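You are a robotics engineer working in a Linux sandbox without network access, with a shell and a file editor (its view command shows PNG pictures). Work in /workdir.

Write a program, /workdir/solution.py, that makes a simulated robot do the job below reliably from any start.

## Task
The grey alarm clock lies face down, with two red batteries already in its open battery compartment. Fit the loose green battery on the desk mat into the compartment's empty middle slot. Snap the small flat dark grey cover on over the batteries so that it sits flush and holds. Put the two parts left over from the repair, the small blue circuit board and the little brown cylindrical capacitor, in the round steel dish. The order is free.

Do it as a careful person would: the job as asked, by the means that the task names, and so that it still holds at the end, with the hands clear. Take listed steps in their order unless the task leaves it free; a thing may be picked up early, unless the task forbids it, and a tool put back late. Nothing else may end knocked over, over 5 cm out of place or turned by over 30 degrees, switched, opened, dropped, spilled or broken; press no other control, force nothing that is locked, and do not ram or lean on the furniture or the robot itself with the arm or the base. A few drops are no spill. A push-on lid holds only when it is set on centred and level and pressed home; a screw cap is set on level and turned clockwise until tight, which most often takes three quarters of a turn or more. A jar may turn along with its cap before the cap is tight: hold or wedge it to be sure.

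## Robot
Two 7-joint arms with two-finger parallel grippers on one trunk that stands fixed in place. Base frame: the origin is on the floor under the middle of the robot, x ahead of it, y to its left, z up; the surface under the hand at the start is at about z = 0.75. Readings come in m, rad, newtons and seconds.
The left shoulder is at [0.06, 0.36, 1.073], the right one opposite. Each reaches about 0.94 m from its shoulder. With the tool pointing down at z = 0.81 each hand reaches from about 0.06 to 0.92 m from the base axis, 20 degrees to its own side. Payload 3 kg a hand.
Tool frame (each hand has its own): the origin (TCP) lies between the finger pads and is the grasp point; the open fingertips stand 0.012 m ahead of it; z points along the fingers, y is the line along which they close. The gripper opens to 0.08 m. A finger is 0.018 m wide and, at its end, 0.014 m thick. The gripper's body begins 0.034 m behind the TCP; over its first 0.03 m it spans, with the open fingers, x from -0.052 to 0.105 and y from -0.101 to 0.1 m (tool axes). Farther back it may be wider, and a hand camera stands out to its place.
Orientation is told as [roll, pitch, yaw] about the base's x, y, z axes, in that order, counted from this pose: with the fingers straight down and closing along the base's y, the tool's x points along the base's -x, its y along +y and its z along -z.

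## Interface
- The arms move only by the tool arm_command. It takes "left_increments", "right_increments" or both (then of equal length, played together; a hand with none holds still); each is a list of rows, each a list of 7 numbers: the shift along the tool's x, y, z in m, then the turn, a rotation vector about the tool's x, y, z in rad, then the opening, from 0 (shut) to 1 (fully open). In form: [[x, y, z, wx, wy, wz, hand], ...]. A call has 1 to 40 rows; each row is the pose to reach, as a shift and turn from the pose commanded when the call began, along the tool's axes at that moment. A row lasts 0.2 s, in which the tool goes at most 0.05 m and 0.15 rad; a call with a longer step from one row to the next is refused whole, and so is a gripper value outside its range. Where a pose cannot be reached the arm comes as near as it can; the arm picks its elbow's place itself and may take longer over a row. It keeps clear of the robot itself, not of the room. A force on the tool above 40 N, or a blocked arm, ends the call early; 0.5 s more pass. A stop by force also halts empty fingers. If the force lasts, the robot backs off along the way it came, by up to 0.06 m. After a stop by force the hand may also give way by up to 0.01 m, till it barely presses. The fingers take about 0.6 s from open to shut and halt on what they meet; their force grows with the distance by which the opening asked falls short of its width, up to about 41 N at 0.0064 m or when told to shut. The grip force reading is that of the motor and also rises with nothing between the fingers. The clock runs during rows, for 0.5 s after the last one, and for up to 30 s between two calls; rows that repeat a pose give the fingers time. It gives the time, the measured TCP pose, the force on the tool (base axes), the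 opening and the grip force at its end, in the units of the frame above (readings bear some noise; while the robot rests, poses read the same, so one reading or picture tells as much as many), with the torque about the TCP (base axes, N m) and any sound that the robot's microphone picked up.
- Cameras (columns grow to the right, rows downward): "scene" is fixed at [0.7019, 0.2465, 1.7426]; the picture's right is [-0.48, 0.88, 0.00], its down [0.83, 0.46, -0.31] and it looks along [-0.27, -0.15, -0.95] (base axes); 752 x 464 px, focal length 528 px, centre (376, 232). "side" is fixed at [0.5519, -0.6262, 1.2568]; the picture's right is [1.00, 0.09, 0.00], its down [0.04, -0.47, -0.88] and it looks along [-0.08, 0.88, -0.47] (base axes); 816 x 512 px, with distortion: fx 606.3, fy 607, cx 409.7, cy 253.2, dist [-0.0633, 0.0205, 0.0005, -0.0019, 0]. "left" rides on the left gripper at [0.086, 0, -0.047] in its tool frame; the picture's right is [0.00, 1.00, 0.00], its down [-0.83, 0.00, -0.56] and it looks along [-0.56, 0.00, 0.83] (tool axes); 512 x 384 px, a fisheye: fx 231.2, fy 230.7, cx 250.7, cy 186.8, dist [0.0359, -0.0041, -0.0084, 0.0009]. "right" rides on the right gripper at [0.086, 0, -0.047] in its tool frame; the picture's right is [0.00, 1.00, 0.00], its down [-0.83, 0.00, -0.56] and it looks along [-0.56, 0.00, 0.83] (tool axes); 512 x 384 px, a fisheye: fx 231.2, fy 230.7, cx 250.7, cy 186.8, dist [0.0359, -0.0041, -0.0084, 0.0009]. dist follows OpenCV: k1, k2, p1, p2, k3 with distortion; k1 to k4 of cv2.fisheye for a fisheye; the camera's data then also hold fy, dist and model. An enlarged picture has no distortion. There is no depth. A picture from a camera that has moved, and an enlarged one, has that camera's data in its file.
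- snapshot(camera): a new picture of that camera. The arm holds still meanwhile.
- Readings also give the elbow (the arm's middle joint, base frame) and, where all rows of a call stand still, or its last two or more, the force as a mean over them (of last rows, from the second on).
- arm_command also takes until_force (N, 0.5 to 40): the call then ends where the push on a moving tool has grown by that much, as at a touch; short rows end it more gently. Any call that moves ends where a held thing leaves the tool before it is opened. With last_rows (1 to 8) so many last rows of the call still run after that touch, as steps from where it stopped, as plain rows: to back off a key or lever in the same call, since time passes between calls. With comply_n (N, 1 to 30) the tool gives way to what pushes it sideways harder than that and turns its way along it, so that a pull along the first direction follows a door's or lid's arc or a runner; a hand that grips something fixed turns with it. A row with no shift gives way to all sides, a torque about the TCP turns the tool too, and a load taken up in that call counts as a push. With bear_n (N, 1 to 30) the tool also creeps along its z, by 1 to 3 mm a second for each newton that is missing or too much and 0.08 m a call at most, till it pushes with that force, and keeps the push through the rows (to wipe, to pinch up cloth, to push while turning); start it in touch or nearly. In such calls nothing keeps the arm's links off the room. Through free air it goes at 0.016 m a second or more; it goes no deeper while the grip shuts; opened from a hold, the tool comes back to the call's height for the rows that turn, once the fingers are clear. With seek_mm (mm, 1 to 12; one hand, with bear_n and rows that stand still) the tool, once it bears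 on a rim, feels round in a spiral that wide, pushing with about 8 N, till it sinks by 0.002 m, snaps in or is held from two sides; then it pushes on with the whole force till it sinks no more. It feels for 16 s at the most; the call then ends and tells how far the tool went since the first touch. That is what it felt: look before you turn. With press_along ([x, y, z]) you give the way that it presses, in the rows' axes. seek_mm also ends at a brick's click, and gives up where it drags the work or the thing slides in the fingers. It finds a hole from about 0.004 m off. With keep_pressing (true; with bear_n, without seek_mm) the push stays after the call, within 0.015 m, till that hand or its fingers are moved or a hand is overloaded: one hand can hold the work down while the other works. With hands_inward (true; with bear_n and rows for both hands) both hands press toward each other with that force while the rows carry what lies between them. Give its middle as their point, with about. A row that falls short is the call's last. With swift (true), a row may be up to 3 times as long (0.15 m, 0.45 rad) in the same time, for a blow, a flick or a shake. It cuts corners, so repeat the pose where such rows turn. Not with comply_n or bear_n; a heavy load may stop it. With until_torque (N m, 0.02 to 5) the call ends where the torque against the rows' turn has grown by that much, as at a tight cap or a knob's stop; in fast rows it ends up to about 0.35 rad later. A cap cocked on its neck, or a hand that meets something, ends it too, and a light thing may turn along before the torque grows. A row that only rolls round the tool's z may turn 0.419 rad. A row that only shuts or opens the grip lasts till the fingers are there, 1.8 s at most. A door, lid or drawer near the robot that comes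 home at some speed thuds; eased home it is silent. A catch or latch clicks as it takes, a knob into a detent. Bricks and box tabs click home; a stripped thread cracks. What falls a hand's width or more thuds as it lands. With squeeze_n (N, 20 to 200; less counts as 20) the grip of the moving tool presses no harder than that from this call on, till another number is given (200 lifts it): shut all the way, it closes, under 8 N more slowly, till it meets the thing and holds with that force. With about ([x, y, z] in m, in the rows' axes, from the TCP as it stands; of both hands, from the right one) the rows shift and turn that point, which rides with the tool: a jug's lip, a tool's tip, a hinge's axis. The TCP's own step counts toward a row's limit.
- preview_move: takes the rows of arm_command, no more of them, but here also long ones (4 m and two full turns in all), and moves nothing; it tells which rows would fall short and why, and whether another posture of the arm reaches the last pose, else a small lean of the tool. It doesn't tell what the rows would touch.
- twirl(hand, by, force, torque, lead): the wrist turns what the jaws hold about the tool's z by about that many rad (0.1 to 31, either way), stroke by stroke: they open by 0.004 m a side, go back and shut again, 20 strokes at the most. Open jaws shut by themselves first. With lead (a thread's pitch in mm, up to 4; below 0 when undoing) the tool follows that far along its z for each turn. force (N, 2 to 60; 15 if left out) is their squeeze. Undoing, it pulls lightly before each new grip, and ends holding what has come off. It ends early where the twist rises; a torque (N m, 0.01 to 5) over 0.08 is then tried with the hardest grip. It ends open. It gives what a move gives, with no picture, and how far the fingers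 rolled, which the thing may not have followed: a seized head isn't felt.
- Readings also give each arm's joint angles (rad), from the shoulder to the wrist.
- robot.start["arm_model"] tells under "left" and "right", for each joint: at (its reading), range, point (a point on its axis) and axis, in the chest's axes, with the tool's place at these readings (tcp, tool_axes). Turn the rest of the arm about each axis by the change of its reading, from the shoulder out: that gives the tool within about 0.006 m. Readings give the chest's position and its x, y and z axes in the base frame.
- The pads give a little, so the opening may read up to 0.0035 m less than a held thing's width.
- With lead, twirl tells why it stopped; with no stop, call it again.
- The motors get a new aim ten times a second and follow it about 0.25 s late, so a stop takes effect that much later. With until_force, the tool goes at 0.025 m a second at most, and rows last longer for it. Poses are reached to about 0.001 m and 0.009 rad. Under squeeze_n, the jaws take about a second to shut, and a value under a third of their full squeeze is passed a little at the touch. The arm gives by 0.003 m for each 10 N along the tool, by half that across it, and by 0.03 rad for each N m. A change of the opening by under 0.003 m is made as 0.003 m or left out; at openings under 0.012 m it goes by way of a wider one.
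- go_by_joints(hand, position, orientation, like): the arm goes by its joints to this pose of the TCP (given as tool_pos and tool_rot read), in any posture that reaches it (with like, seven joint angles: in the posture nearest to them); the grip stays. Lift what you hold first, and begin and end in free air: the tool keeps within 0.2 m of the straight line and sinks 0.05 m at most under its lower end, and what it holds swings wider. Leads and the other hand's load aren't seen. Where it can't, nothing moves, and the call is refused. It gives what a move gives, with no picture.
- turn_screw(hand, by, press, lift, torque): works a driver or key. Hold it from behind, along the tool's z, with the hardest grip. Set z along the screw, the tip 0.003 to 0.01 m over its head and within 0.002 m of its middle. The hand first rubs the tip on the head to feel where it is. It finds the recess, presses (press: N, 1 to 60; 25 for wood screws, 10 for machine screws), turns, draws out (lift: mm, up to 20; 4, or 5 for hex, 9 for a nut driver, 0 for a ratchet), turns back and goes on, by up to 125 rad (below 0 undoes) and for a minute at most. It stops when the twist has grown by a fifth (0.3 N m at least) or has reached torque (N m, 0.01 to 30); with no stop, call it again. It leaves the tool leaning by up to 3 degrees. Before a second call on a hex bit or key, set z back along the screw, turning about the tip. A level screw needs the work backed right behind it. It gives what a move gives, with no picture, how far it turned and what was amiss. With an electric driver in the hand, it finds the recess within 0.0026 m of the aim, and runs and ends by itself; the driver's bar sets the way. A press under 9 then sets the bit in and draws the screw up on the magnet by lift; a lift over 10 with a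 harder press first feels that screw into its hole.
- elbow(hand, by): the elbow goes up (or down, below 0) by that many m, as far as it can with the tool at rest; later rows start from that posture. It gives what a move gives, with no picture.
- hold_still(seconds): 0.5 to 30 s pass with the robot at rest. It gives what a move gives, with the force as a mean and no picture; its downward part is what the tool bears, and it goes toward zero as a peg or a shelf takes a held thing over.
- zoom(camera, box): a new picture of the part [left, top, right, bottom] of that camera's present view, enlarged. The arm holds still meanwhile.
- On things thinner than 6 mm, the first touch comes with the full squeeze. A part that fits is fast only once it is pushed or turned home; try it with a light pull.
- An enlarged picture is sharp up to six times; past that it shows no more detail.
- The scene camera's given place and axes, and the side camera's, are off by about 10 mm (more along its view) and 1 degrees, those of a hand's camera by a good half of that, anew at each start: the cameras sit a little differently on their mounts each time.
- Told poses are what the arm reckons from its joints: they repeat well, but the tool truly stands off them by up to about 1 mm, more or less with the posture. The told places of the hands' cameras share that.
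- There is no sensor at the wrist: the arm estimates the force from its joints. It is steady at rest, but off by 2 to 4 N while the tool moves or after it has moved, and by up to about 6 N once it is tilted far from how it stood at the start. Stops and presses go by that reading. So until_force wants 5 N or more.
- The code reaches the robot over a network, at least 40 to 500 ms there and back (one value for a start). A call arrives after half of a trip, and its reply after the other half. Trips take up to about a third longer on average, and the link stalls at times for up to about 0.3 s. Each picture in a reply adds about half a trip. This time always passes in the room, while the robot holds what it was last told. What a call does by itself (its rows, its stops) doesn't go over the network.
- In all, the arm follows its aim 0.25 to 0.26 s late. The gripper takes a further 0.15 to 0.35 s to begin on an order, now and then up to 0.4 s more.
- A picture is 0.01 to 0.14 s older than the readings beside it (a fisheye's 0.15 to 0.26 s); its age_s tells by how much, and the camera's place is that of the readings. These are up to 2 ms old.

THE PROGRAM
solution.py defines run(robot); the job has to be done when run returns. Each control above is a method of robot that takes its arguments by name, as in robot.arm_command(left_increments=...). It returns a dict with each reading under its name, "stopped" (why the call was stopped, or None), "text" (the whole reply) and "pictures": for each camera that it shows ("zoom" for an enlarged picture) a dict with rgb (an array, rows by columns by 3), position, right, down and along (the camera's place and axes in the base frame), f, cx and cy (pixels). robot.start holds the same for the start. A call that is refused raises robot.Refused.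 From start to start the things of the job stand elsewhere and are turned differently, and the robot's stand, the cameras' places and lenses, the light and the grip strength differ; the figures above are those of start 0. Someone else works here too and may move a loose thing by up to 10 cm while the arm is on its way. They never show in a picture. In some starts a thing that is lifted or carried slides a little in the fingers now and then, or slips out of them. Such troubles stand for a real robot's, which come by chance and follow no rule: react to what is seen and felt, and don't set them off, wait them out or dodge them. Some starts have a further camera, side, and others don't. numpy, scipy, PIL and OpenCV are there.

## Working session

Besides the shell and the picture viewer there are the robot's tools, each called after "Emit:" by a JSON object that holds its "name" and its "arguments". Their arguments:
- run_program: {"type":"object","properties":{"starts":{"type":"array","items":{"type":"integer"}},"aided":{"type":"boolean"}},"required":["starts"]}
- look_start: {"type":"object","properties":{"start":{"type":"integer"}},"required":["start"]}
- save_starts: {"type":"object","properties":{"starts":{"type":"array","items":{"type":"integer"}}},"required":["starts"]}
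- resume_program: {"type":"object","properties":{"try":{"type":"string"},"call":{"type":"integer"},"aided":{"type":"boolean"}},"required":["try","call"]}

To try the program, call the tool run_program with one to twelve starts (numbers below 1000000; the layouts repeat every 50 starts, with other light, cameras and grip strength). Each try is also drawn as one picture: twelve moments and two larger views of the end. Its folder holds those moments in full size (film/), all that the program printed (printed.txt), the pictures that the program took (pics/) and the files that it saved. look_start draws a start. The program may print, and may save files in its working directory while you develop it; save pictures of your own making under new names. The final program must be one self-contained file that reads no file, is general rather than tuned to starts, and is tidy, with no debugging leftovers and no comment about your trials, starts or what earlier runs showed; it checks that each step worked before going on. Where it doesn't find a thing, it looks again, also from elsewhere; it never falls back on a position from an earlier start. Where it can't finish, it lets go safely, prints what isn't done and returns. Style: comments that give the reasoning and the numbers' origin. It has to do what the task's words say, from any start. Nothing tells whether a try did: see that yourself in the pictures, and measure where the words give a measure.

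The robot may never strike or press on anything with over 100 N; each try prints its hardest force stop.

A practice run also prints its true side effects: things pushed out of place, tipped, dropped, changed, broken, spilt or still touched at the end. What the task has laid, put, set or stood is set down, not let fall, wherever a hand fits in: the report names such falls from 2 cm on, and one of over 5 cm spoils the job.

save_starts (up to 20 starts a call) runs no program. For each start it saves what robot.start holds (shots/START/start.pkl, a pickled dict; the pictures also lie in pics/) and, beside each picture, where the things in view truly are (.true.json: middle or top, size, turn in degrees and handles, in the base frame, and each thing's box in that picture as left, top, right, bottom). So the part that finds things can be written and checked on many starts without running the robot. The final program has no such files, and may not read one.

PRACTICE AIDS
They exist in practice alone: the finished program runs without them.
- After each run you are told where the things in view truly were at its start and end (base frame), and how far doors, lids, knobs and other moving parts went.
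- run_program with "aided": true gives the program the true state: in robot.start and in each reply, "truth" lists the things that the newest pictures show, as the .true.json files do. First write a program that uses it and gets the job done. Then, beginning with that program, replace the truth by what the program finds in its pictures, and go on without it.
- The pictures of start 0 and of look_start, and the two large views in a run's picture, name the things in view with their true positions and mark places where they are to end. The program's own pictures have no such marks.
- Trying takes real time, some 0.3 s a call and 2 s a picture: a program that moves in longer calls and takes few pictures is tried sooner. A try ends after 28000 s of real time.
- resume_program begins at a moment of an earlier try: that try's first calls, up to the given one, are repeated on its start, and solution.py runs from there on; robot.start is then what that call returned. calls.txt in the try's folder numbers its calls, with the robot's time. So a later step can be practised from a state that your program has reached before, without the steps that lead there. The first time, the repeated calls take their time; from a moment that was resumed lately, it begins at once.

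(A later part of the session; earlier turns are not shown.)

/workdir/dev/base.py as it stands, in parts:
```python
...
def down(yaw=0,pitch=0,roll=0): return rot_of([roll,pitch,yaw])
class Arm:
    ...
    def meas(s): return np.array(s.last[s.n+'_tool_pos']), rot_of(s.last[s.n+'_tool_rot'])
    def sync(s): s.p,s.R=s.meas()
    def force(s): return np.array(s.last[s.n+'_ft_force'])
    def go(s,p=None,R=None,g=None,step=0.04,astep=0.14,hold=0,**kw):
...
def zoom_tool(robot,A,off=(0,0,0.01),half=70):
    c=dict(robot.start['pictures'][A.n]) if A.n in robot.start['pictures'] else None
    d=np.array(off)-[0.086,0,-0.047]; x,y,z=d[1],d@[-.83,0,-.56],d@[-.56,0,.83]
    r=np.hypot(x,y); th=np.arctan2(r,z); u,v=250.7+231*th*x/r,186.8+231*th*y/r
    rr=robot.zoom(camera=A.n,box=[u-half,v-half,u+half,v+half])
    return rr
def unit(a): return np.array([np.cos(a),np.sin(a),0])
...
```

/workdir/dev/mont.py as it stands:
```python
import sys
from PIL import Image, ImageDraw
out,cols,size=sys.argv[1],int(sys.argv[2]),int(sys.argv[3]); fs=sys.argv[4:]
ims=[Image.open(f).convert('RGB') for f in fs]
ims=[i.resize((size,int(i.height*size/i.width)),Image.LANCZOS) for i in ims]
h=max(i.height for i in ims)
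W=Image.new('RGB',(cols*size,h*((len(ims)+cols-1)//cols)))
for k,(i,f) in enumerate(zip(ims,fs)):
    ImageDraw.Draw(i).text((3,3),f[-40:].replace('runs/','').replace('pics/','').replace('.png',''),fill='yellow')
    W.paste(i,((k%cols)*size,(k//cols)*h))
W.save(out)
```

View /workdir/tmp/a.png

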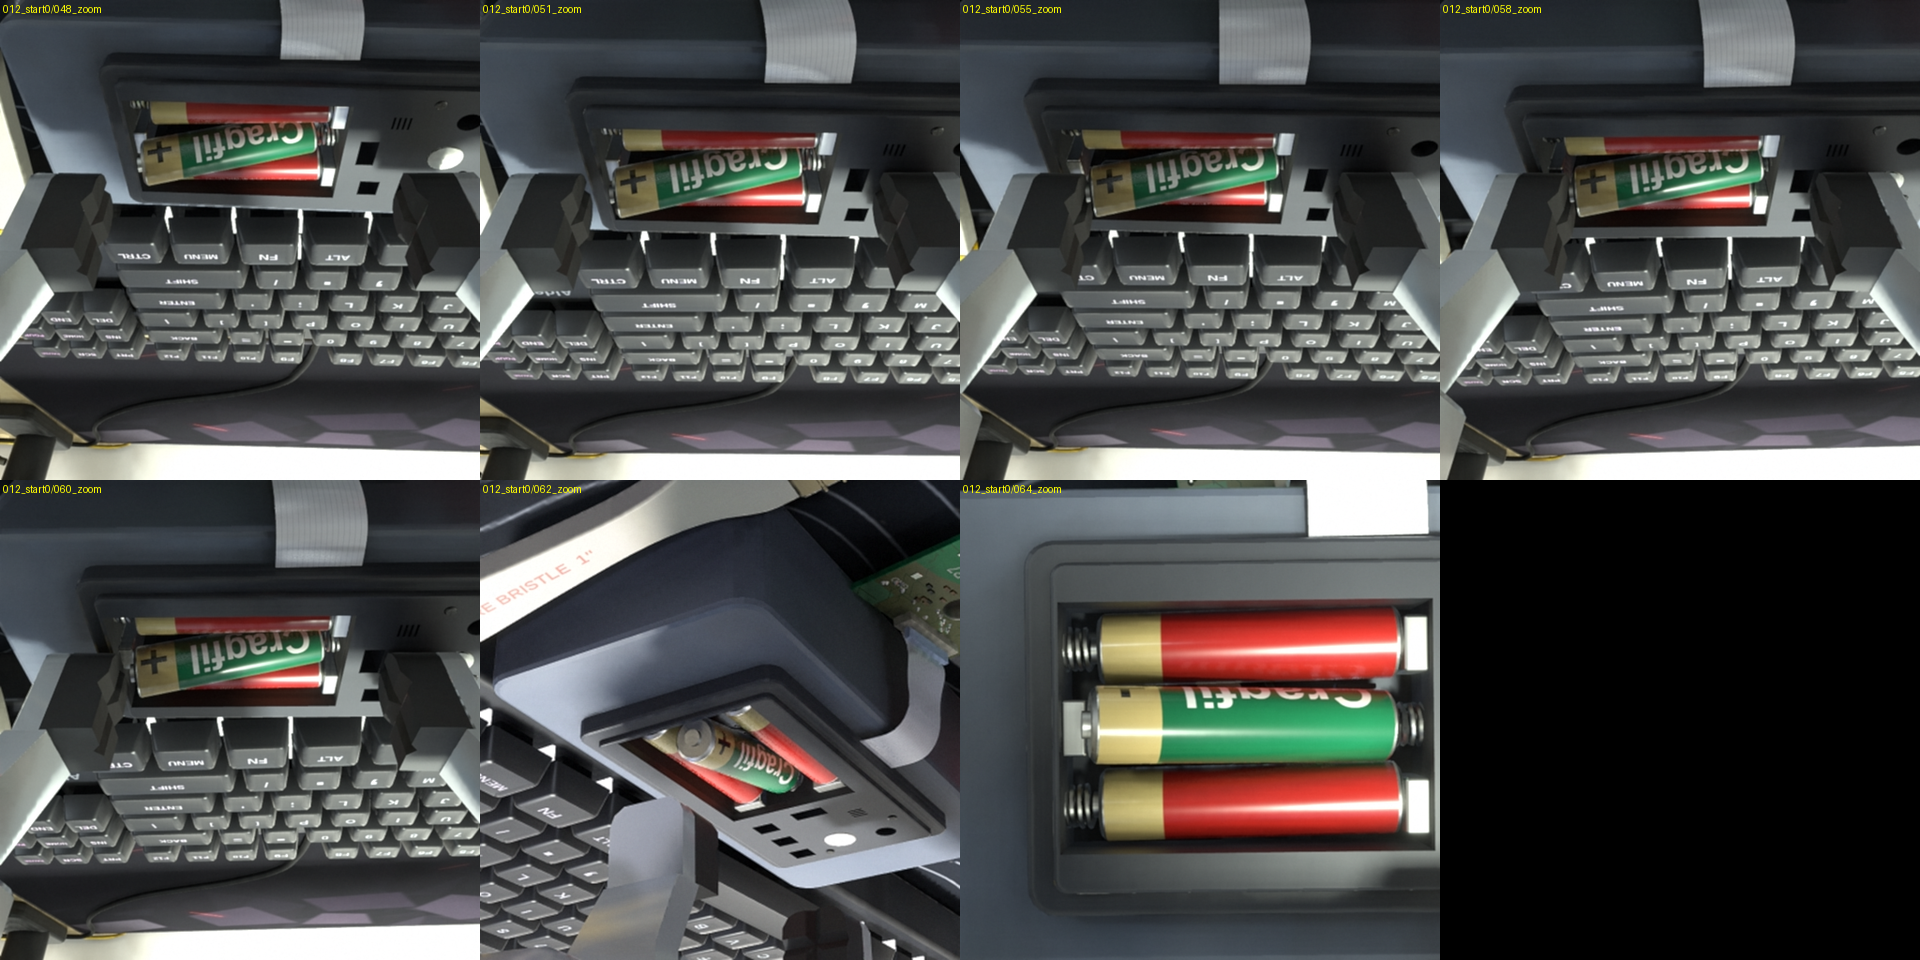

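```bash
cd /workdir; tail -1 runs/012_start0/calls.txt; cat > dev/e10.py <<'E'
def run(robot):
    L=Arm(robot,'left'); Rr=Arm(robot,'right'); d=np.radians
    s=np.array([0.6024,0.2780,0.]); a=unit(d(84.7))
    def fine(p,R):
        L.go(p,R,step=0.01); L.sync(); L.go(p,R)
    def st(tag):
        p=L.meas()[0]; T=[t for t in L.last['truth'] if 'centre' in t]
        F=L.force()
        print(tag,'a %.1f z %.1f w %.1f'%((p-s)@a*1000,p[2]*1000-12,L.last['left_width']*1000),'Fa %.1f Fz %.1f gf %.1f'%(F@a,F[2],L.last['left_gripper_force']),[(t['centre'],t.get('now',t.get('yaw'))) for t in T if t['name'] in('centre battery spring','battery cover') or (t['name']=='small battery' and abs(t['centre'][0]-0.602)<0.005)],L.last['stopped'],[l for l in L.last['text'].split('\n') if 'sound' in l or 'click' in l])
    def top():
        R=down(d(-5.3),pitch=d(90-55.9)); cam=s+Z*0.79-(R@np.array([-0.56,0,0.83]))*0.13
        L.go(cam-R@np.array([0.086,0,-0.047]),R); r=robot.zoom(camera='left',box=[250-60,187-60,250+60,187+60]); st('look')
    R=down(d(-5.3))
    L.go(s-a*0.009+Z*0.825,R,g=0); fine(s-a*0.009+Z*0.812,R); zoom_tool(robot,L)
    for z in (0.797,0.795,0.793,0.791,0.789,0.787,0.785):
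        L.go(s-a*0.009+Z*(z+0.012),hold=2); st(z)
    zoom_tool(robot,L)
    L.go(L.p+Z*0.03); top()
    Rr.go([0.45,-0.2,1.0],down(0))
    cov=np.array([0.6,0.47,0.755])
    L.go(cov+Z*0.09,down(d(-90)),g=0.052/0.08); fine(cov+Z*0.016,down(d(-90)));  zoom_tool(robot,L,half=100)
    L.go(cov+Z*0.005,step=0.002,until_force=5); st('mat')
    L.go(g=0,squeeze_n=30); st('grip'); zoom_tool(robot,L,half=100)
    L.go(L.p+Z*0.06); st('lift'); zoom_tool(robot,L,half=100)
E
cat dev/base.py dev/e10.py > solution.py
```

```text
51 66.5 s zoom
```

Emit:
{"name": "resume_program", "arguments": {"try": "runs/012_start0", "call": 51, "aided": true}}

```text
start 0: the program ran to its end; ended at 97 s after 25 calls; force stops 0; side effects: clock cover is still touched; picture: runs/013_start0/film.png
truly, at the start (base frame, m): small battery middle [0.48, 0.022, 0.758], turned 84.0 degrees; centre clock battery slot top [0.603, 0.275, 0.779], turned -95.0 degrees; alarm clock middle [0.605, 0.296, 0.772], turned -95.0 degrees; salvaged circuit board middle [0.534, -0.113, 0.757], turned 132.0 degrees; steel parts dish middle [0.702, -0.04, 0.774], turned -86.0 degrees; capacitor middle [0.453, 0.037, 0.759], turned -89.0 degrees; test lead plug middle [0.486, 0.34, 0.787], turned -5.0 degrees; range dial middle [0.481, 0.375, 0.783], turned to 135.0 degrees (shut 0.0, open 270.0); test lead plug middle [0.485, 0.326, 0.787], turned -5.0 degrees; space key middle [0.667, 0.375, 0.782], slid to -0.0 (shut 0.0, open 0.004); alt key middle [0.669, 0.447, 0.782], slid to -0.0 (shut 0.0, open 0.004); v key middle [0.687, 0.396, 0.782], slid to -0.0 (shut 0.0, open 0.004); c key middle [0.688, 0.415, 0.782], slid to -0.0 (shut 0.0, open 0.004); sys key middle [0.67,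 0.47, 0.782], slid to -0.0 (shut 0.0, open 0.004); menu mouse button middle [0.585, 0.094, 0.775], slid to -0.0 (shut 0.0, open 0.001); b key middle [0.686, 0.377, 0.782], slid to -0.0 (shut 0.0, open 0.004)
truly, at the end (base frame, m): small battery middle [0.604, 0.277, 0.788], turned -96.0 degrees; centre clock battery slot top [0.604, 0.277, 0.779], turned -95.0 degrees; alarm clock middle [0.606, 0.298, 0.772], turned -95.0 degrees; salvaged circuit board middle [0.534, -0.113, 0.757], turned 132.0 degrees; steel parts dish middle [0.702, -0.04, 0.774], turned -86.0 degrees; capacitor middle [0.706, -0.034, 0.773], turned -135.0 degrees; battery cover middle [0.6, 0.47, 0.815], turned -90.0 degrees; sys key middle [0.67, 0.47, 0.782], slid to -0.0 (shut 0.0, open 0.004); alt key middle [0.669, 0.447, 0.782], slid to -0.0 (shut 0.0, open 0.004); ctrl key middle [0.671, 0.494, 0.782], slid to -0.0 (shut 0.0, open 0.004); z key middle [0.689, 0.453, 0.782], slid to -0.0 (shut 0.0, open 0.004); shift key middle [0.69, 0.484, 0.782], slid to -0.0 (shut 0.0, open 0.004); x key middle [0.688, 0.434, 0.782], slid to -0.0 (shut 0.0, open 0.004); c key middle [0.688, 0.415, 0.782], slid to -0.0 (shut 0.0, open 0.004); a key middle [0.708, 0.462, 0.782], slid to -0.0 (shut 0.0, open 0.004); caps key middle [0.709, 0.488, 0.782], slid to -0.0 (shut 0.0, open 0.004)
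truly, parts that move: range dial turns from 0 (shut) to 270 (open) degrees: 135 at the start, 135 to 135 on the way, 135 at the end; space key slides from 0 (shut) to 4 (open) mm: -0 at the start, -0 to -0 on the way, -0 at the end; alt key slides from 0 (shut) to 4 (open) mm: -0 at the start, -0 to -0 on the way, -0 at the end; v key slides from 0 (shut) to 4 (open) mm: -0 at the start, -0 to -0 on the way, -0 at the end; c key slides from 0 (shut) to 4 (open) mm: -0 at the start, -0 to -0 on the way, -0 at the end; sys key slides from 0 (shut) to 4 (open) mm: -0 at the start, -0 to -0 on the way, -0 at the end; menu mouse button slides from 0 (shut) to 1 (open) mm: -0 at the start, -0 to -0 on the way, -0 at the end; b key slides from 0 (shut) to 4 (open) mm: -0 at the start, -0 to -0 on the way, -0 at the end
0.797 a -9.0 z 796.9 w 0.0 Fa 1.0 Fz -0.2 gf 21.7 [([0.603, 0.277, 0.788], -95.0), ([0.605, 0.302, 0.784], 0.0009)] None []
0.795 a -9.0 z 796.9 w 0.0 Fa 0.8 Fz 4.3 gf 21.2 [([0.603, 0.277, 0.788], -95.0), ([0.605, 0.302, 0.784], 0.0009)] None []
0.793 a -9.0 z 796.8 w 0.0 Fa 2.3 Fz 8.2 gf 21.5 [([0.603, 0.277, 0.788], -95.0), ([0.605, 0.302, 0.784], 0.0009)] None []
0.791 a -9.1 z 796.7 w 0.0 Fa 3.0 Fz 12.8 gf 21.4 [([0.603, 0.277, 0.788], -94.0), ([0.606, 0.302, 0.784], 0.0009)] None []
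0.789 a -8.9 z 796.5 w 0.0 Fa 1.7 Fz 14.8 gf 21.3 [([0.604, 0.277, 0.788], -94.0), ([0.606, 0.302, 0.784], 0.0009)] None []
0.787 a -8.9 z 796.3 w 0.0 Fa 2.0 Fz 19.0 gf 21.1 [([0.604, 0.277, 0.788], -94.0), ([0.606, 0.302, 0.784], 0.0009)] None []
0.785 a -9.0 z 796.2 w 0.0 Fa 3.1 Fz 23.4 gf 21.9 [([0.604, 0.277, 0.788], -94.0), ([0.606, 0.302, 0.784], 0.0009)] None []
look a -0.7 z 821.5 w 0.0 Fa -0.8 Fz -1.2 gf 20.9 [([0.604, 0.277, 0.788], -96.0), ([0.606, 0.302, 0.784], 0.0009)] None []
mat a 190.9 z 753.4 w 51.7 Fa 0.8 Fz 0.3 gf 0.0 [([0.604, 0.277, 0.788], -96.0), ([0.6, 0.47, 0.755], -90.0)] stopped in row 5 (left hand): the force on the tool changed by as much as was asked; the commanded pose now lies on the row's line, as far along as the tool got []
grip a 190.9 z 753.4 w 39.3 Fa 0.6 Fz -0.1 gf 24.4 [([0.604, 0.277, 0.788], -96.0), ([0.6, 0.47, 0.755], -90.0)] None []
lift a 190.8 z 812.8 w 39.3 Fa 1.8 Fz 0.0 gf 24.4 [([0.604, 0.277, 0.788], -96.0), ([0.6, 0.47, 0.814], -90.0)] None []
```

```bash
cd /workdir; head -4 runs/013_start0/printed.txt; python3 dev/mont.py tmp/a.png 3 480 $(ls runs/013_start0/pics/*zoom.png | tail -6)
```

```text
0.797 a -9.0 z 796.9 w 0.0 Fa 1.0 Fz -0.2 gf 21.7 [([0.603, 0.277, 0.788], -95.0), ([0.605, 0.302, 0.784], 0.0009)] None []
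0.795 a -9.0 z 796.9 w 0.0 Fa 0.8 Fz 4.3 gf 21.2 [([0.603, 0.277, 0.788], -95.0), ([0.605, 0.302, 0.784], 0.0009)] None []
0.793 a -9.0 z 796.8 w 0.0 Fa 2.3 Fz 8.2 gf 21.5 [([0.603, 0.277, 0.788], -95.0), ([0.605, 0.302, 0.784], 0.0009)] None []
0.791 a -9.1 z 796.7 w 0.0 Fa 3.0 Fz 12.8 gf 21.4 [([0.603, 0.277, 0.788], -94.0), ([0.606, 0.302, 0.784], 0.0009)] None []
```

View /workdir/tmp/a.png

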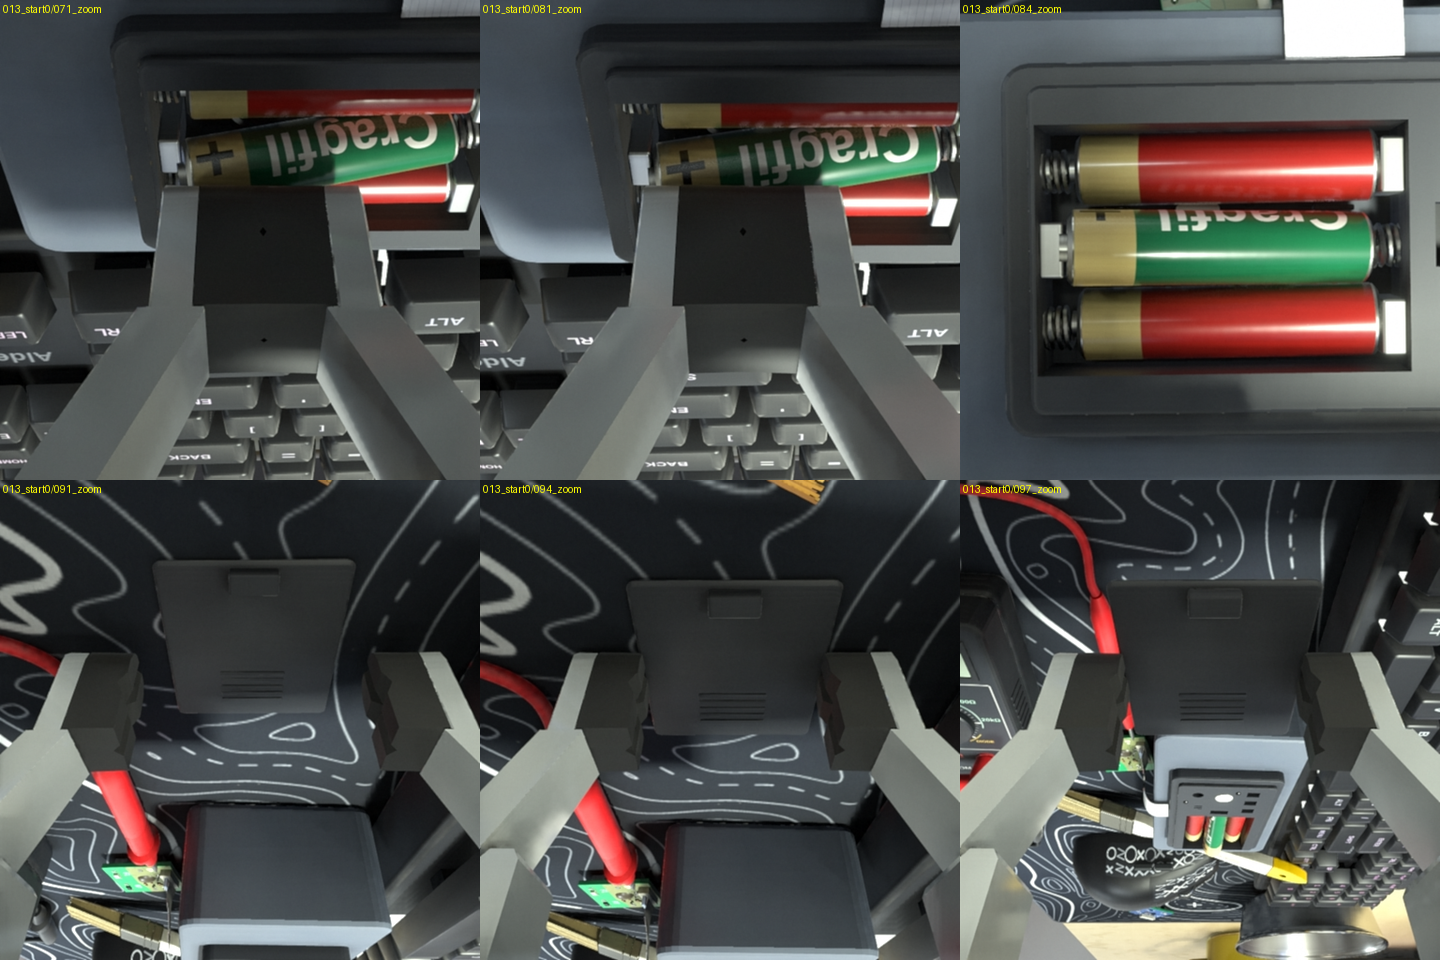

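```bash
cd /workdir; grep -n zoom runs/013_start0/calls.txt | tail -7; cat > dev/e11.py <<'E'
def run(robot):
    L=Arm(robot,'left'); Rr=Arm(robot,'right'); d=np.radians
    s=np.array([0.6033,0.2772,0.]); a=unit(d(84.7))
    def fine(p,R):
        L.go(p,R,step=0.01); L.sync(); L.go(p,R)
    def st(tag):
        p,R=L.meas(); T=[t for t in L.last['truth'] if 'centre' in t]
        F=L.force(); w=L.last['left_width']; f1=p+R@[0,-w/2,0.012]; f2=p+R@[0,w/2,0.012]
        print(tag,'f1 %.1f %.1f f2 %.1f %.1f'%((f1-s)@a*1000,f1[2]*1000,(f2-s)@a*1000,f2[2]*1000),'Fa %.1f Fz %.1f gf %.1f'%(F@a,F[2],L.last['left_gripper_force']),[(t['centre'],t.get('now',t.get('yaw'))) for t in T if t['name'] in('centre battery spring','battery cover') or (t['name']=='small battery' and abs(t['centre'][0]-0.603)<0.005)],L.last['stopped'],[l for l in L.last['text'].split('\n') if 'sound' in l or 'click' in l])
    def top():
        R=down(d(-5.3),pitch=d(90-55.9)); cam=s+Z*0.79-(R@np.array([-0.56,0,0.83]))*0.13
        L.go(cam-R@np.array([0.086,0,-0.047]),R); r=robot.zoom(camera='left',box=[250-60,187-60,250+60,187+60]); st('look')
    def pp(z2,roll):
        R=down(d(-5.3),roll=-roll); return s+a*0.037+Z*z2-R@np.array([0,0.031,0.012]),R
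    L.go(L.p+Z*0.01,g=0.062/0.08,hold=3)
    fine(*pp(0.80,0.045)); st('over')
    L.go(*pp(0.7865,0.045),step=0.003,hold=1); st('press'); zoom_tool(robot,L,half=100)
    L.go(g=0.0555/0.08,hold=4); st('pinch'); zoom_tool(robot,L,half=100)
    for r in (0.03,0.015,0,-0.015):
        L.go(*pp(0.7865,r),hold=1); st(r)
    zoom_tool(robot,L,half=100)
    L.go(g=0.062/0.08,hold=4); st('open'); zoom_tool(robot,L,half=100)
    L.go(L.p+Z*0.03,step=0.01)
    R=down(d(-5.3))
    L.go(s-a*0.009+Z*0.825,R,g=0); fine(s-a*0.009+Z*0.812,R)
    for z in (0.795,0.793,0.791,0.789,0.787,0.785):
        L.go(s-a*0.009+Z*(z+0.012),hold=2); st(z)
    zoom_tool(robot,L)
    L.go(L.p+Z*0.03); top()
E
cat dev/base.py dev/e11.py > solution.py
```

```text
51:51 66.5 s zoom
55:55 70.6 s zoom
63:63 79.3 s zoom
66:66 82.7 s zoom
71:71 92.3 s zoom
74:74 96.1 s zoom
76:76 97.3 s zoom
```

Emit:
{"name": "resume_program", "arguments": {"try": "runs/013_start0", "call": 66, "aided": true}}

```text
start 0: the program ran to its end; ended at 113 s after 28 calls; force stops 0; side effects: none; picture: runs/014_start0/film.png
truly, at the start (base frame, m): small battery middle [0.48, 0.022, 0.758], turned 84.0 degrees; centre clock battery slot top [0.603, 0.275, 0.779], turned -95.0 degrees; alarm clock middle [0.605, 0.296, 0.772], turned -95.0 degrees; salvaged circuit board middle [0.534, -0.113, 0.757], turned 132.0 degrees; steel parts dish middle [0.702, -0.04, 0.774], turned -86.0 degrees; capacitor middle [0.453, 0.037, 0.759], turned -89.0 degrees; test lead plug middle [0.486, 0.34, 0.787], turned -5.0 degrees; range dial middle [0.481, 0.375, 0.783], turned to 135.0 degrees (shut 0.0, open 270.0); test lead plug middle [0.485, 0.326, 0.787], turned -5.0 degrees; space key middle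 [0.667, 0.375, 0.782], slid to -0.0 (shut 0.0, open 0.004); alt key middle [0.669, 0.447, 0.782], slid to -0.0 (shut 0.0, open 0.004); v key middle [0.687, 0.396, 0.782], slid to -0.0 (shut 0.0, open 0.004); c key middle [0.688, 0.415, 0.782], slid to -0.0 (shut 0.0, open 0.004); sys key middle [0.67, 0.47, 0.782], slid to -0.0 (shut 0.0, open 0.004); menu mouse button middle [0.585, 0.094, 0.775], slid to -0.0 (shut 0.0, open 0.001); b key middle [0.686, 0.377, 0.782], slid to -0.0 (shut 0.0, open 0.004)
truly, at the end (base frame, m): small battery middle [0.605, 0.275, 0.784], turned -95.0 degrees; centre clock battery slot top [0.605, 0.275, 0.779], turned -95.0 degrees; alarm clock middle [0.606, 0.296, 0.772], turned -95.0 degrees; salvaged circuit board middle [0.534, -0.113, 0.757], turned 132.0 degrees; steel parts dish middle [0.702, -0.04, 0.774], turned -86.0 degrees; capacitor middle [0.706, -0.034, 0.773], turned -135.0 degrees; fn key middle [0.664, 0.28, 0.782], slid to -0.0 (shut 0.0, open 0.004); menu key middle [0.663, 0.256, 0.782], slid to -0.0 (shut 0.0, open 0.004); small battery middle [0.616, 0.275, 0.784], turned -94.0 degrees; second alt key middle [0.665, 0.304, 0.782], slid to -0.0 (shut 0.0, open 0.004); slash key middle [0.683, 0.282, 0.782], slid to -0.0 (shut 0.0, open 0.004); rear battery spring middle [0.614, 0.251, 0.784], slid to 0.0011 (shut 0.0, open 0.003); second ctrl key middle [0.663, 0.232, 0.782], slid to -0.0 (shut 0.0, open 0.004); second shift key middle [0.682, 0.246, 0.782], slid to -0.0 (shut 0.0, open 0.004); period key middle [0.684, 0.301, 0.782], slid to -0.0 (shut 0.0, open 0.004); centre battery spring middle [0.607, 0.3, 0.784], slid to 0.0011 (shut 0.0, open 0.003)
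truly, parts that move: range dial turns from 0 (shut) to 270 (open) degrees: 135 at the start, 135 to 135 on the way, 135 at the end; space key slides from 0 (shut) to 4 (open) mm: -0 at the start, -0 to -0 on the way, -0 at the end; alt key slides from 0 (shut) to 4 (open) mm: -0 at the start, -0 to -0 on the way, -0 at the end; v key slides from 0 (shut) to 4 (open) mm: -0 at the start, -0 to -0 on the way, -0 at the end; c key slides from 0 (shut) to 4 (open) mm: -0 at the start, -0 to -0 on the way, -0 at the end; sys key slides from 0 (shut) to 4 (open) mm: -0 at the start, -0 to -0 on the way, -0 at the end; menu mouse button slides from 0 (shut) to 1 (open) mm: -0 at the start, -0 to -0 on the way, -0 at the end; b key slides from 0 (shut) to 4 (open) mm: -0 at the start, -0 to -0 on the way, -0 at the end
over f1 -25.7 803.7 f2 36.4 800.9 Fa -0.6 Fz 0.2 gf 0.1 [([0.604, 0.277, 0.788], -96.0), ([0.606, 0.302, 0.784], 0.0009)] None []
press f1 -25.3 794.1 f2 37.0 792.3 Fa -0.1 Fz 8.8 gf 0.2 [([0.605, 0.277, 0.788], -95.0), ([0.607, 0.302, 0.784], 0.0009)] None []
pinch f1 -22.0 794.3 f2 33.3 792.5 Fa -0.1 Fz 8.6 gf 0.4 [([0.605, 0.274, 0.786], -96.0), ([0.607, 0.298, 0.784], 0.0013)] None []
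0.03 f1 -22.1 793.0 f2 33.2 792.2 Fa 0.3 Fz 9.9 gf 0.5 [([0.605, 0.274, 0.786], -95.0), ([0.607, 0.298, 0.784], 0.0013)] None []
0.015 f1 -22.0 792.2 f2 33.2 792.0 Fa 1.3 Fz 10.8 gf 0.1 [([0.605, 0.274, 0.786], -95.0), ([0.607, 0.298, 0.784], 0.0013)] None []
0 f1 -22.1 792.0 f2 33.1 792.0 Fa 1.5 Fz 11.5 gf 0.1 [([0.605, 0.273, 0.786], -95.0), ([0.607, 0.298, 0.784], 0.0013)] None []
-0.015 f1 -22.0 791.9 f2 33.3 792.1 Fa 1.4 Fz 11.9 gf 0.1 [([0.605, 0.273, 0.786], -95.0), ([0.607, 0.298, 0.784], 0.0013)] None []
open f1 -25.6 792.1 f2 36.7 792.1 Fa -0.0 Fz -0.5 gf 0.1 [([0.605, 0.275, 0.786], -95.0), ([0.607, 0.3, 0.784], 0.0013)] None []
0.795 f1 -9.0 795.2 f2 -9.0 795.2 Fa 0.3 Fz 0.1 gf 31.5 [([0.605, 0.276, 0.786], -95.0), ([0.607, 0.3, 0.784], 0.0014)] None []
0.793 f1 -8.8 793.0 f2 -8.8 793.0 Fa -1.0 Fz 1.5 gf 31.0 [([0.605, 0.276, 0.786], -95.0), ([0.607, 0.3, 0.784], 0.0014)] None []
0.791 f1 -9.0 790.4 f2 -9.0 790.4 Fa 0.3 Fz 0.5 gf 32.3 [([0.605, 0.275, 0.785], -95.0), ([0.607, 0.3, 0.784], 0.0011)] None []
0.789 f1 -8.8 789.1 f2 -8.8 789.1 Fa 2.0 Fz 2.4 gf 32.1 [([0.605, 0.275, 0.784], -95.0), ([0.607, 0.3, 0.784], 0.0012)] None []
0.787 f1 -8.9 789.0 f2 -8.9 789.0 Fa 1.1 Fz 4.3 gf 31.7 [([0.605, 0.275, 0.784], -95.0), ([0.607, 0.3, 0.784], 0.0012)] None []
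0.785 f1 -8.9 789.0 f2 -8.9 789.0 Fa 1.3 Fz 9.0 gf 31.6 [([0.605, 0.275, 0.784], -95.0), ([0.607, 0.3, 0.784], 0.0012)] None []
look f1 0.0 823.0 f2 0.0 823.0 Fa -0.7 Fz 0.7 gf 31.8 [([0.605, 0.275, 0.784], -95.0), ([0.607, 0.3, 0.784], 0.0011)] None []
```

```bash
cd /workdir; head -4 runs/014_start0/printed.txt; python3 dev/mont.py tmp/a.png 3 400 $(ls runs/014_start0/pics/*zoom.png | tail -6)
```

```text
over f1 -25.7 803.7 f2 36.4 800.9 Fa -0.6 Fz 0.2 gf 0.1 [([0.604, 0.277, 0.788], -96.0), ([0.606, 0.302, 0.784], 0.0009)] None []
press f1 -25.3 794.1 f2 37.0 792.3 Fa -0.1 Fz 8.8 gf 0.2 [([0.605, 0.277, 0.788], -95.0), ([0.607, 0.302, 0.784], 0.0009)] None []
pinch f1 -22.0 794.3 f2 33.3 792.5 Fa -0.1 Fz 8.6 gf 0.4 [([0.605, 0.274, 0.786], -96.0), ([0.607, 0.298, 0.784], 0.0013)] None []
0.03 f1 -22.1 793.0 f2 33.2 792.2 Fa 0.3 Fz 9.9 gf 0.5 [([0.605, 0.274, 0.786], -95.0), ([0.607, 0.298, 0.784], 0.0013)] None []
```

View /workdir/tmp/a.png

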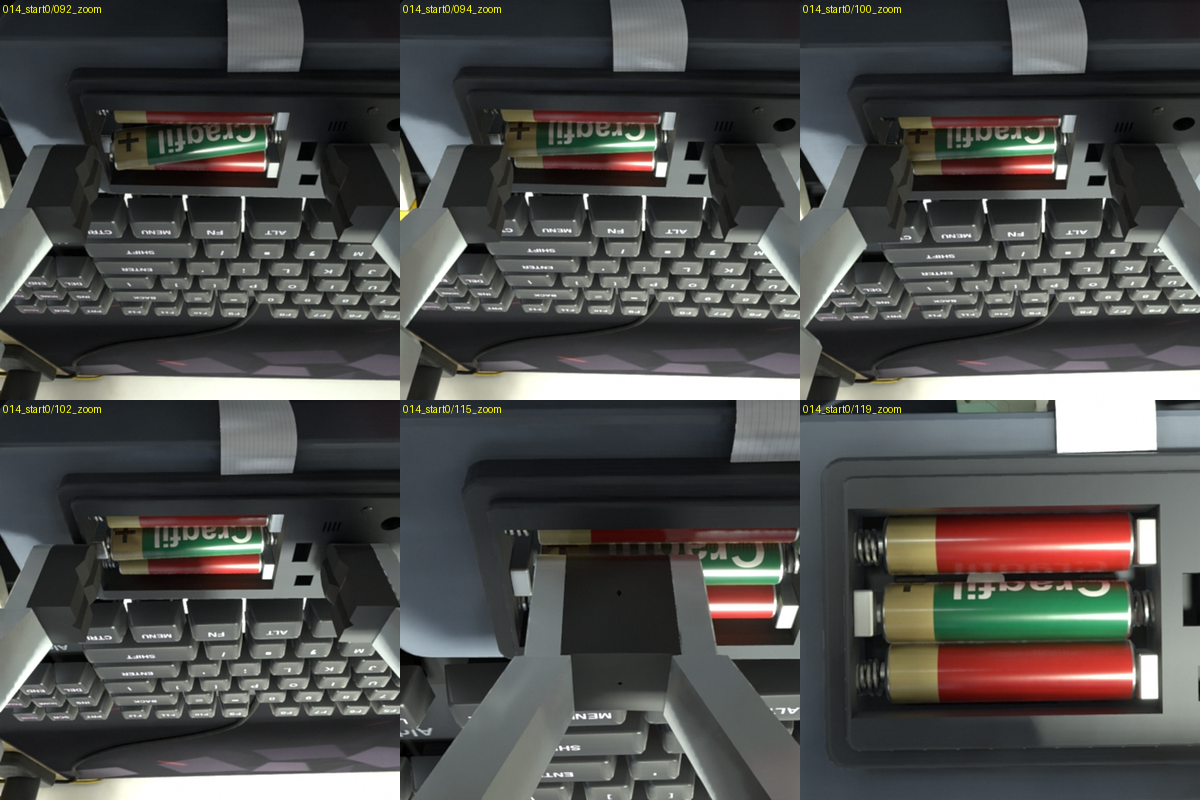

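```bash
cd /workdir; ls; ls dev runs; cat dev/base.py; cat dev/e10.py; cat dev/e11.py
```

```text
dev
pics
runs
shots
solution.py
start0
tmp
dev:
base.py
cal1.py
e1.py
e10.py
e11.py
e2.py
e3.py
e4.py
e5.py
e6.py
e7.py
e8.py
e9.py
geo.py
mont.py
summ.py

runs:
004_start0
005_start0
006_start0
007_start0
008_start0
009_start0
010_start0
011_start0
012_start0
013_start0
014_start0
import numpy as np, cv2, pickle
from scipy.spatial.transform import Rotation as Rot
R0=np.diag([-1.,1.,-1.])
def rot_of(rpy): return Rot.from_euler('xyz',rpy).as_matrix()@R0
def down(yaw=0,pitch=0,roll=0): return rot_of([roll,pitch,yaw])
class Arm:
    def __init__(s,robot,name):
        s.r=robot; s.n=name; s.last=robot.start
        s.p=np.array(robot.start[name+'_tool_pos']); s.R=rot_of(robot.start[name+'_tool_rot']); s.g=0.0 if robot.start[name+'_gripper_force']>5 else min(1.0,robot.start[name+'_width']/0.08)
    def meas(s): return np.array(s.last[s.n+'_tool_pos']), rot_of(s.last[s.n+'_tool_rot'])
    def sync(s): s.p,s.R=s.meas()
    def force(s): return np.array(s.last[s.n+'_ft_force'])
    def go(s,p=None,R=None,g=None,step=0.04,astep=0.14,hold=0,**kw):
        p=s.p if p is None else np.array(p,float); R=s.R if R is None else R
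        if g is not None: s.g=g
        d=s.R.T@(p-s.p); w=Rot.from_matrix(s.R.T@R).as_rotvec()
        n=max(1,int(np.ceil(np.linalg.norm(d)/step)),int(np.ceil(np.linalg.norm(w)/astep)))
        assert n+hold<=40,n
        rows=[[*(d*min(k,n)/n),*(w*min(k,n)/n),s.g] for k in range(1,n+1+hold)]
        s.last=s.r.arm_command(**{s.n+'_increments':[[float(v) for v in r] for r in rows]},**kw)
        if s.last['stopped']: s.sync()
        else: s.p,s.R=p,R
        return s.last
    def rep(s,tag=''):
        L=s.last;n=s.n
        print(tag,'t',L['t'],'pos',L[n+'_tool_pos'],'rot',L[n+'_tool_rot'],'F',L[n+'_ft_force'],'T',L[n+'_ft_torque'],'w',L[n+'_width'],'gf',L[n+'_gripper_force'],'stop',L['stopped'],{k:v for k,v in L.items() if 'sound' in k})
def project(c,P):
    P=np.atleast_2d(P)-np.array(c['position'])
    x,y,z=P@c['right'],P@c['down'],P@c['along']
    a,b=x/z,y/z; m=c.get('model'); fy=c.get('fy',c['f'])
    if m=='fisheye':
        r=np.hypot(x,y); th=np.arctan2(r,z); k=c['dist']; t2=th*th
        td=th*(1+t2*(k[0]+t2*(k[1]+t2*(k[2]+t2*k[3])))); r=np.maximum(r,1e-9); a,b=x/r*td,y/r*td
    elif m=='radial':
        k1,k2,p1,p2,k3=c['dist']; r2=a*a+b*b; q=1+r2*(k1+r2*(k2+r2*k3))
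        a,b=a*q+2*p1*a*b+p2*(r2+2*a*a), b*q+p1*(r2+2*b*b)+2*p2*a*b
    return np.stack([c['cx']+c['f']*a,c['cy']+fy*b],1)
def truth(robot,name):
    return [t for t in robot.start['truth'] if t['name']==name]
def zoom_at(robot,cam,pic,P,half):
    u,v=project(pic,P)[0]
    box=[int(u-half),int(v-half*.75),int(u+half),int(v+half*.75)]
    r=robot.zoom(camera=cam,box=box); z=r['pictures']['zoom']
    print('zoom',box,{k:(v if k!='rgb' else v.shape) for k,v in z.items()})
    return z
def tell(r,*names):
    for t in r.get('truth',[]):
        if any(n in t['name'] for n in names): print('   ',t['name'],t.get('centre'),'yaw',t.get('yaw'),'tilt',t.get('tilt'),t.get('now',''))
def zoom_tool(robot,A,off=(0,0,0.01),half=70):
    c=dict(robot.start['pictures'][A.n]) if A.n in robot.start['pictures'] else None
    d=np.array(off)-[0.086,0,-0.047]; x,y,z=d[1],d@[-.83,0,-.56],d@[-.56,0,.83]
    r=np.hypot(x,y); th=np.arctan2(r,z); u,v=250.7+231*th*x/r,186.8+231*th*y/r
    rr=robot.zoom(camera=A.n,box=[u-half,v-half,u+half,v+half])
    return rr
def unit(a): return np.array([np.cos(a),np.sin(a),0])
Z=np.array([0,0,1.])
def run(robot):
    L=Arm(robot,'left'); Rr=Arm(robot,'right'); d=np.radians
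    s=np.array([0.6024,0.2780,0.]); a=unit(d(84.7))
    def fine(p,R):
        L.go(p,R,step=0.01); L.sync(); L.go(p,R)
    def st(tag):
        p=L.meas()[0]; T=[t for t in L.last['truth'] if 'centre' in t]
        F=L.force()
        print(tag,'a %.1f z %.1f w %.1f'%((p-s)@a*1000,p[2]*1000-12,L.last['left_width']*1000),'Fa %.1f Fz %.1f gf %.1f'%(F@a,F[2],L.last['left_gripper_force']),[(t['centre'],t.get('now',t.get('yaw'))) for t in T if t['name'] in('centre battery spring','battery cover') or (t['name']=='small battery' and abs(t['centre'][0]-0.602)<0.005)],L.last['stopped'],[l for l in L.last['text'].split('\n') if 'sound' in l or 'click' in l])
    def top():
        R=down(d(-5.3),pitch=d(90-55.9)); cam=s+Z*0.79-(R@np.array([-0.56,0,0.83]))*0.13
        L.go(cam-R@np.array([0.086,0,-0.047]),R); r=robot.zoom(camera='left',box=[250-60,187-60,250+60,187+60]); st('look')
    R=down(d(-5.3))
    L.go(s-a*0.009+Z*0.825,R,g=0); fine(s-a*0.009+Z*0.812,R); zoom_tool(robot,L)
    for z in (0.797,0.795,0.793,0.791,0.789,0.787,0.785):
        L.go(s-a*0.009+Z*(z+0.012),hold=2); st(z)
    zoom_tool(robot,L)
    L.go(L.p+Z*0.03); top()
    Rr.go([0.45,-0.2,1.0],down(0))
    cov=np.array([0.6,0.47,0.755])
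    L.go(cov+Z*0.09,down(d(-90)),g=0.052/0.08); fine(cov+Z*0.016,down(d(-90)));  zoom_tool(robot,L,half=100)
    L.go(cov+Z*0.005,step=0.002,until_force=5); st('mat')
    L.go(g=0,squeeze_n=30); st('grip'); zoom_tool(robot,L,half=100)
    L.go(L.p+Z*0.06); st('lift'); zoom_tool(robot,L,half=100)
def run(robot):
    L=Arm(robot,'left'); Rr=Arm(robot,'right'); d=np.radians
    s=np.array([0.6033,0.2772,0.]); a=unit(d(84.7))
    def fine(p,R):
        L.go(p,R,step=0.01); L.sync(); L.go(p,R)
    def st(tag):
        p,R=L.meas(); T=[t for t in L.last['truth'] if 'centre' in t]
        F=L.force(); w=L.last['left_width']; f1=p+R@[0,-w/2,0.012]; f2=p+R@[0,w/2,0.012]
        print(tag,'f1 %.1f %.1f f2 %.1f %.1f'%((f1-s)@a*1000,f1[2]*1000,(f2-s)@a*1000,f2[2]*1000),'Fa %.1f Fz %.1f gf %.1f'%(F@a,F[2],L.last['left_gripper_force']),[(t['centre'],t.get('now',t.get('yaw'))) for t in T if t['name'] in('centre battery spring','battery cover') or (t['name']=='small battery' and abs(t['centre'][0]-0.603)<0.005)],L.last['stopped'],[l for l in L.last['text'].split('\n') if 'sound' in l or 'click' in l])
    def top():
        R=down(d(-5.3),pitch=d(90-55.9)); cam=s+Z*0.79-(R@np.array([-0.56,0,0.83]))*0.13
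        L.go(cam-R@np.array([0.086,0,-0.047]),R); r=robot.zoom(camera='left',box=[250-60,187-60,250+60,187+60]); st('look')
    def pp(z2,roll):
        R=down(d(-5.3),roll=-roll); return s+a*0.037+Z*z2-R@np.array([0,0.031,0.012]),R
    L.go(L.p+Z*0.01,g=0.062/0.08,hold=3)
    fine(*pp(0.80,0.045)); st('over')
    L.go(*pp(0.7865,0.045),step=0.003,hold=1); st('press'); zoom_tool(robot,L,half=100)
    L.go(g=0.0555/0.08,hold=4); st('pinch'); zoom_tool(robot,L,half=100)
    for r in (0.03,0.015,0,-0.015):
        L.go(*pp(0.7865,r),hold=1); st(r)
    zoom_tool(robot,L,half=100)
    L.go(g=0.062/0.08,hold=4); st('open'); zoom_tool(robot,L,half=100)
    L.go(L.p+Z*0.03,step=0.01)
    R=down(d(-5.3))
    L.go(s-a*0.009+Z*0.825,R,g=0); fine(s-a*0.009+Z*0.812,R)
    for z in (0.795,0.793,0.791,0.789,0.787,0.785):
        L.go(s-a*0.009+Z*(z+0.012),hold=2); st(z)
    zoom_tool(robot,L)
    L.go(L.p+Z*0.03); top()
```

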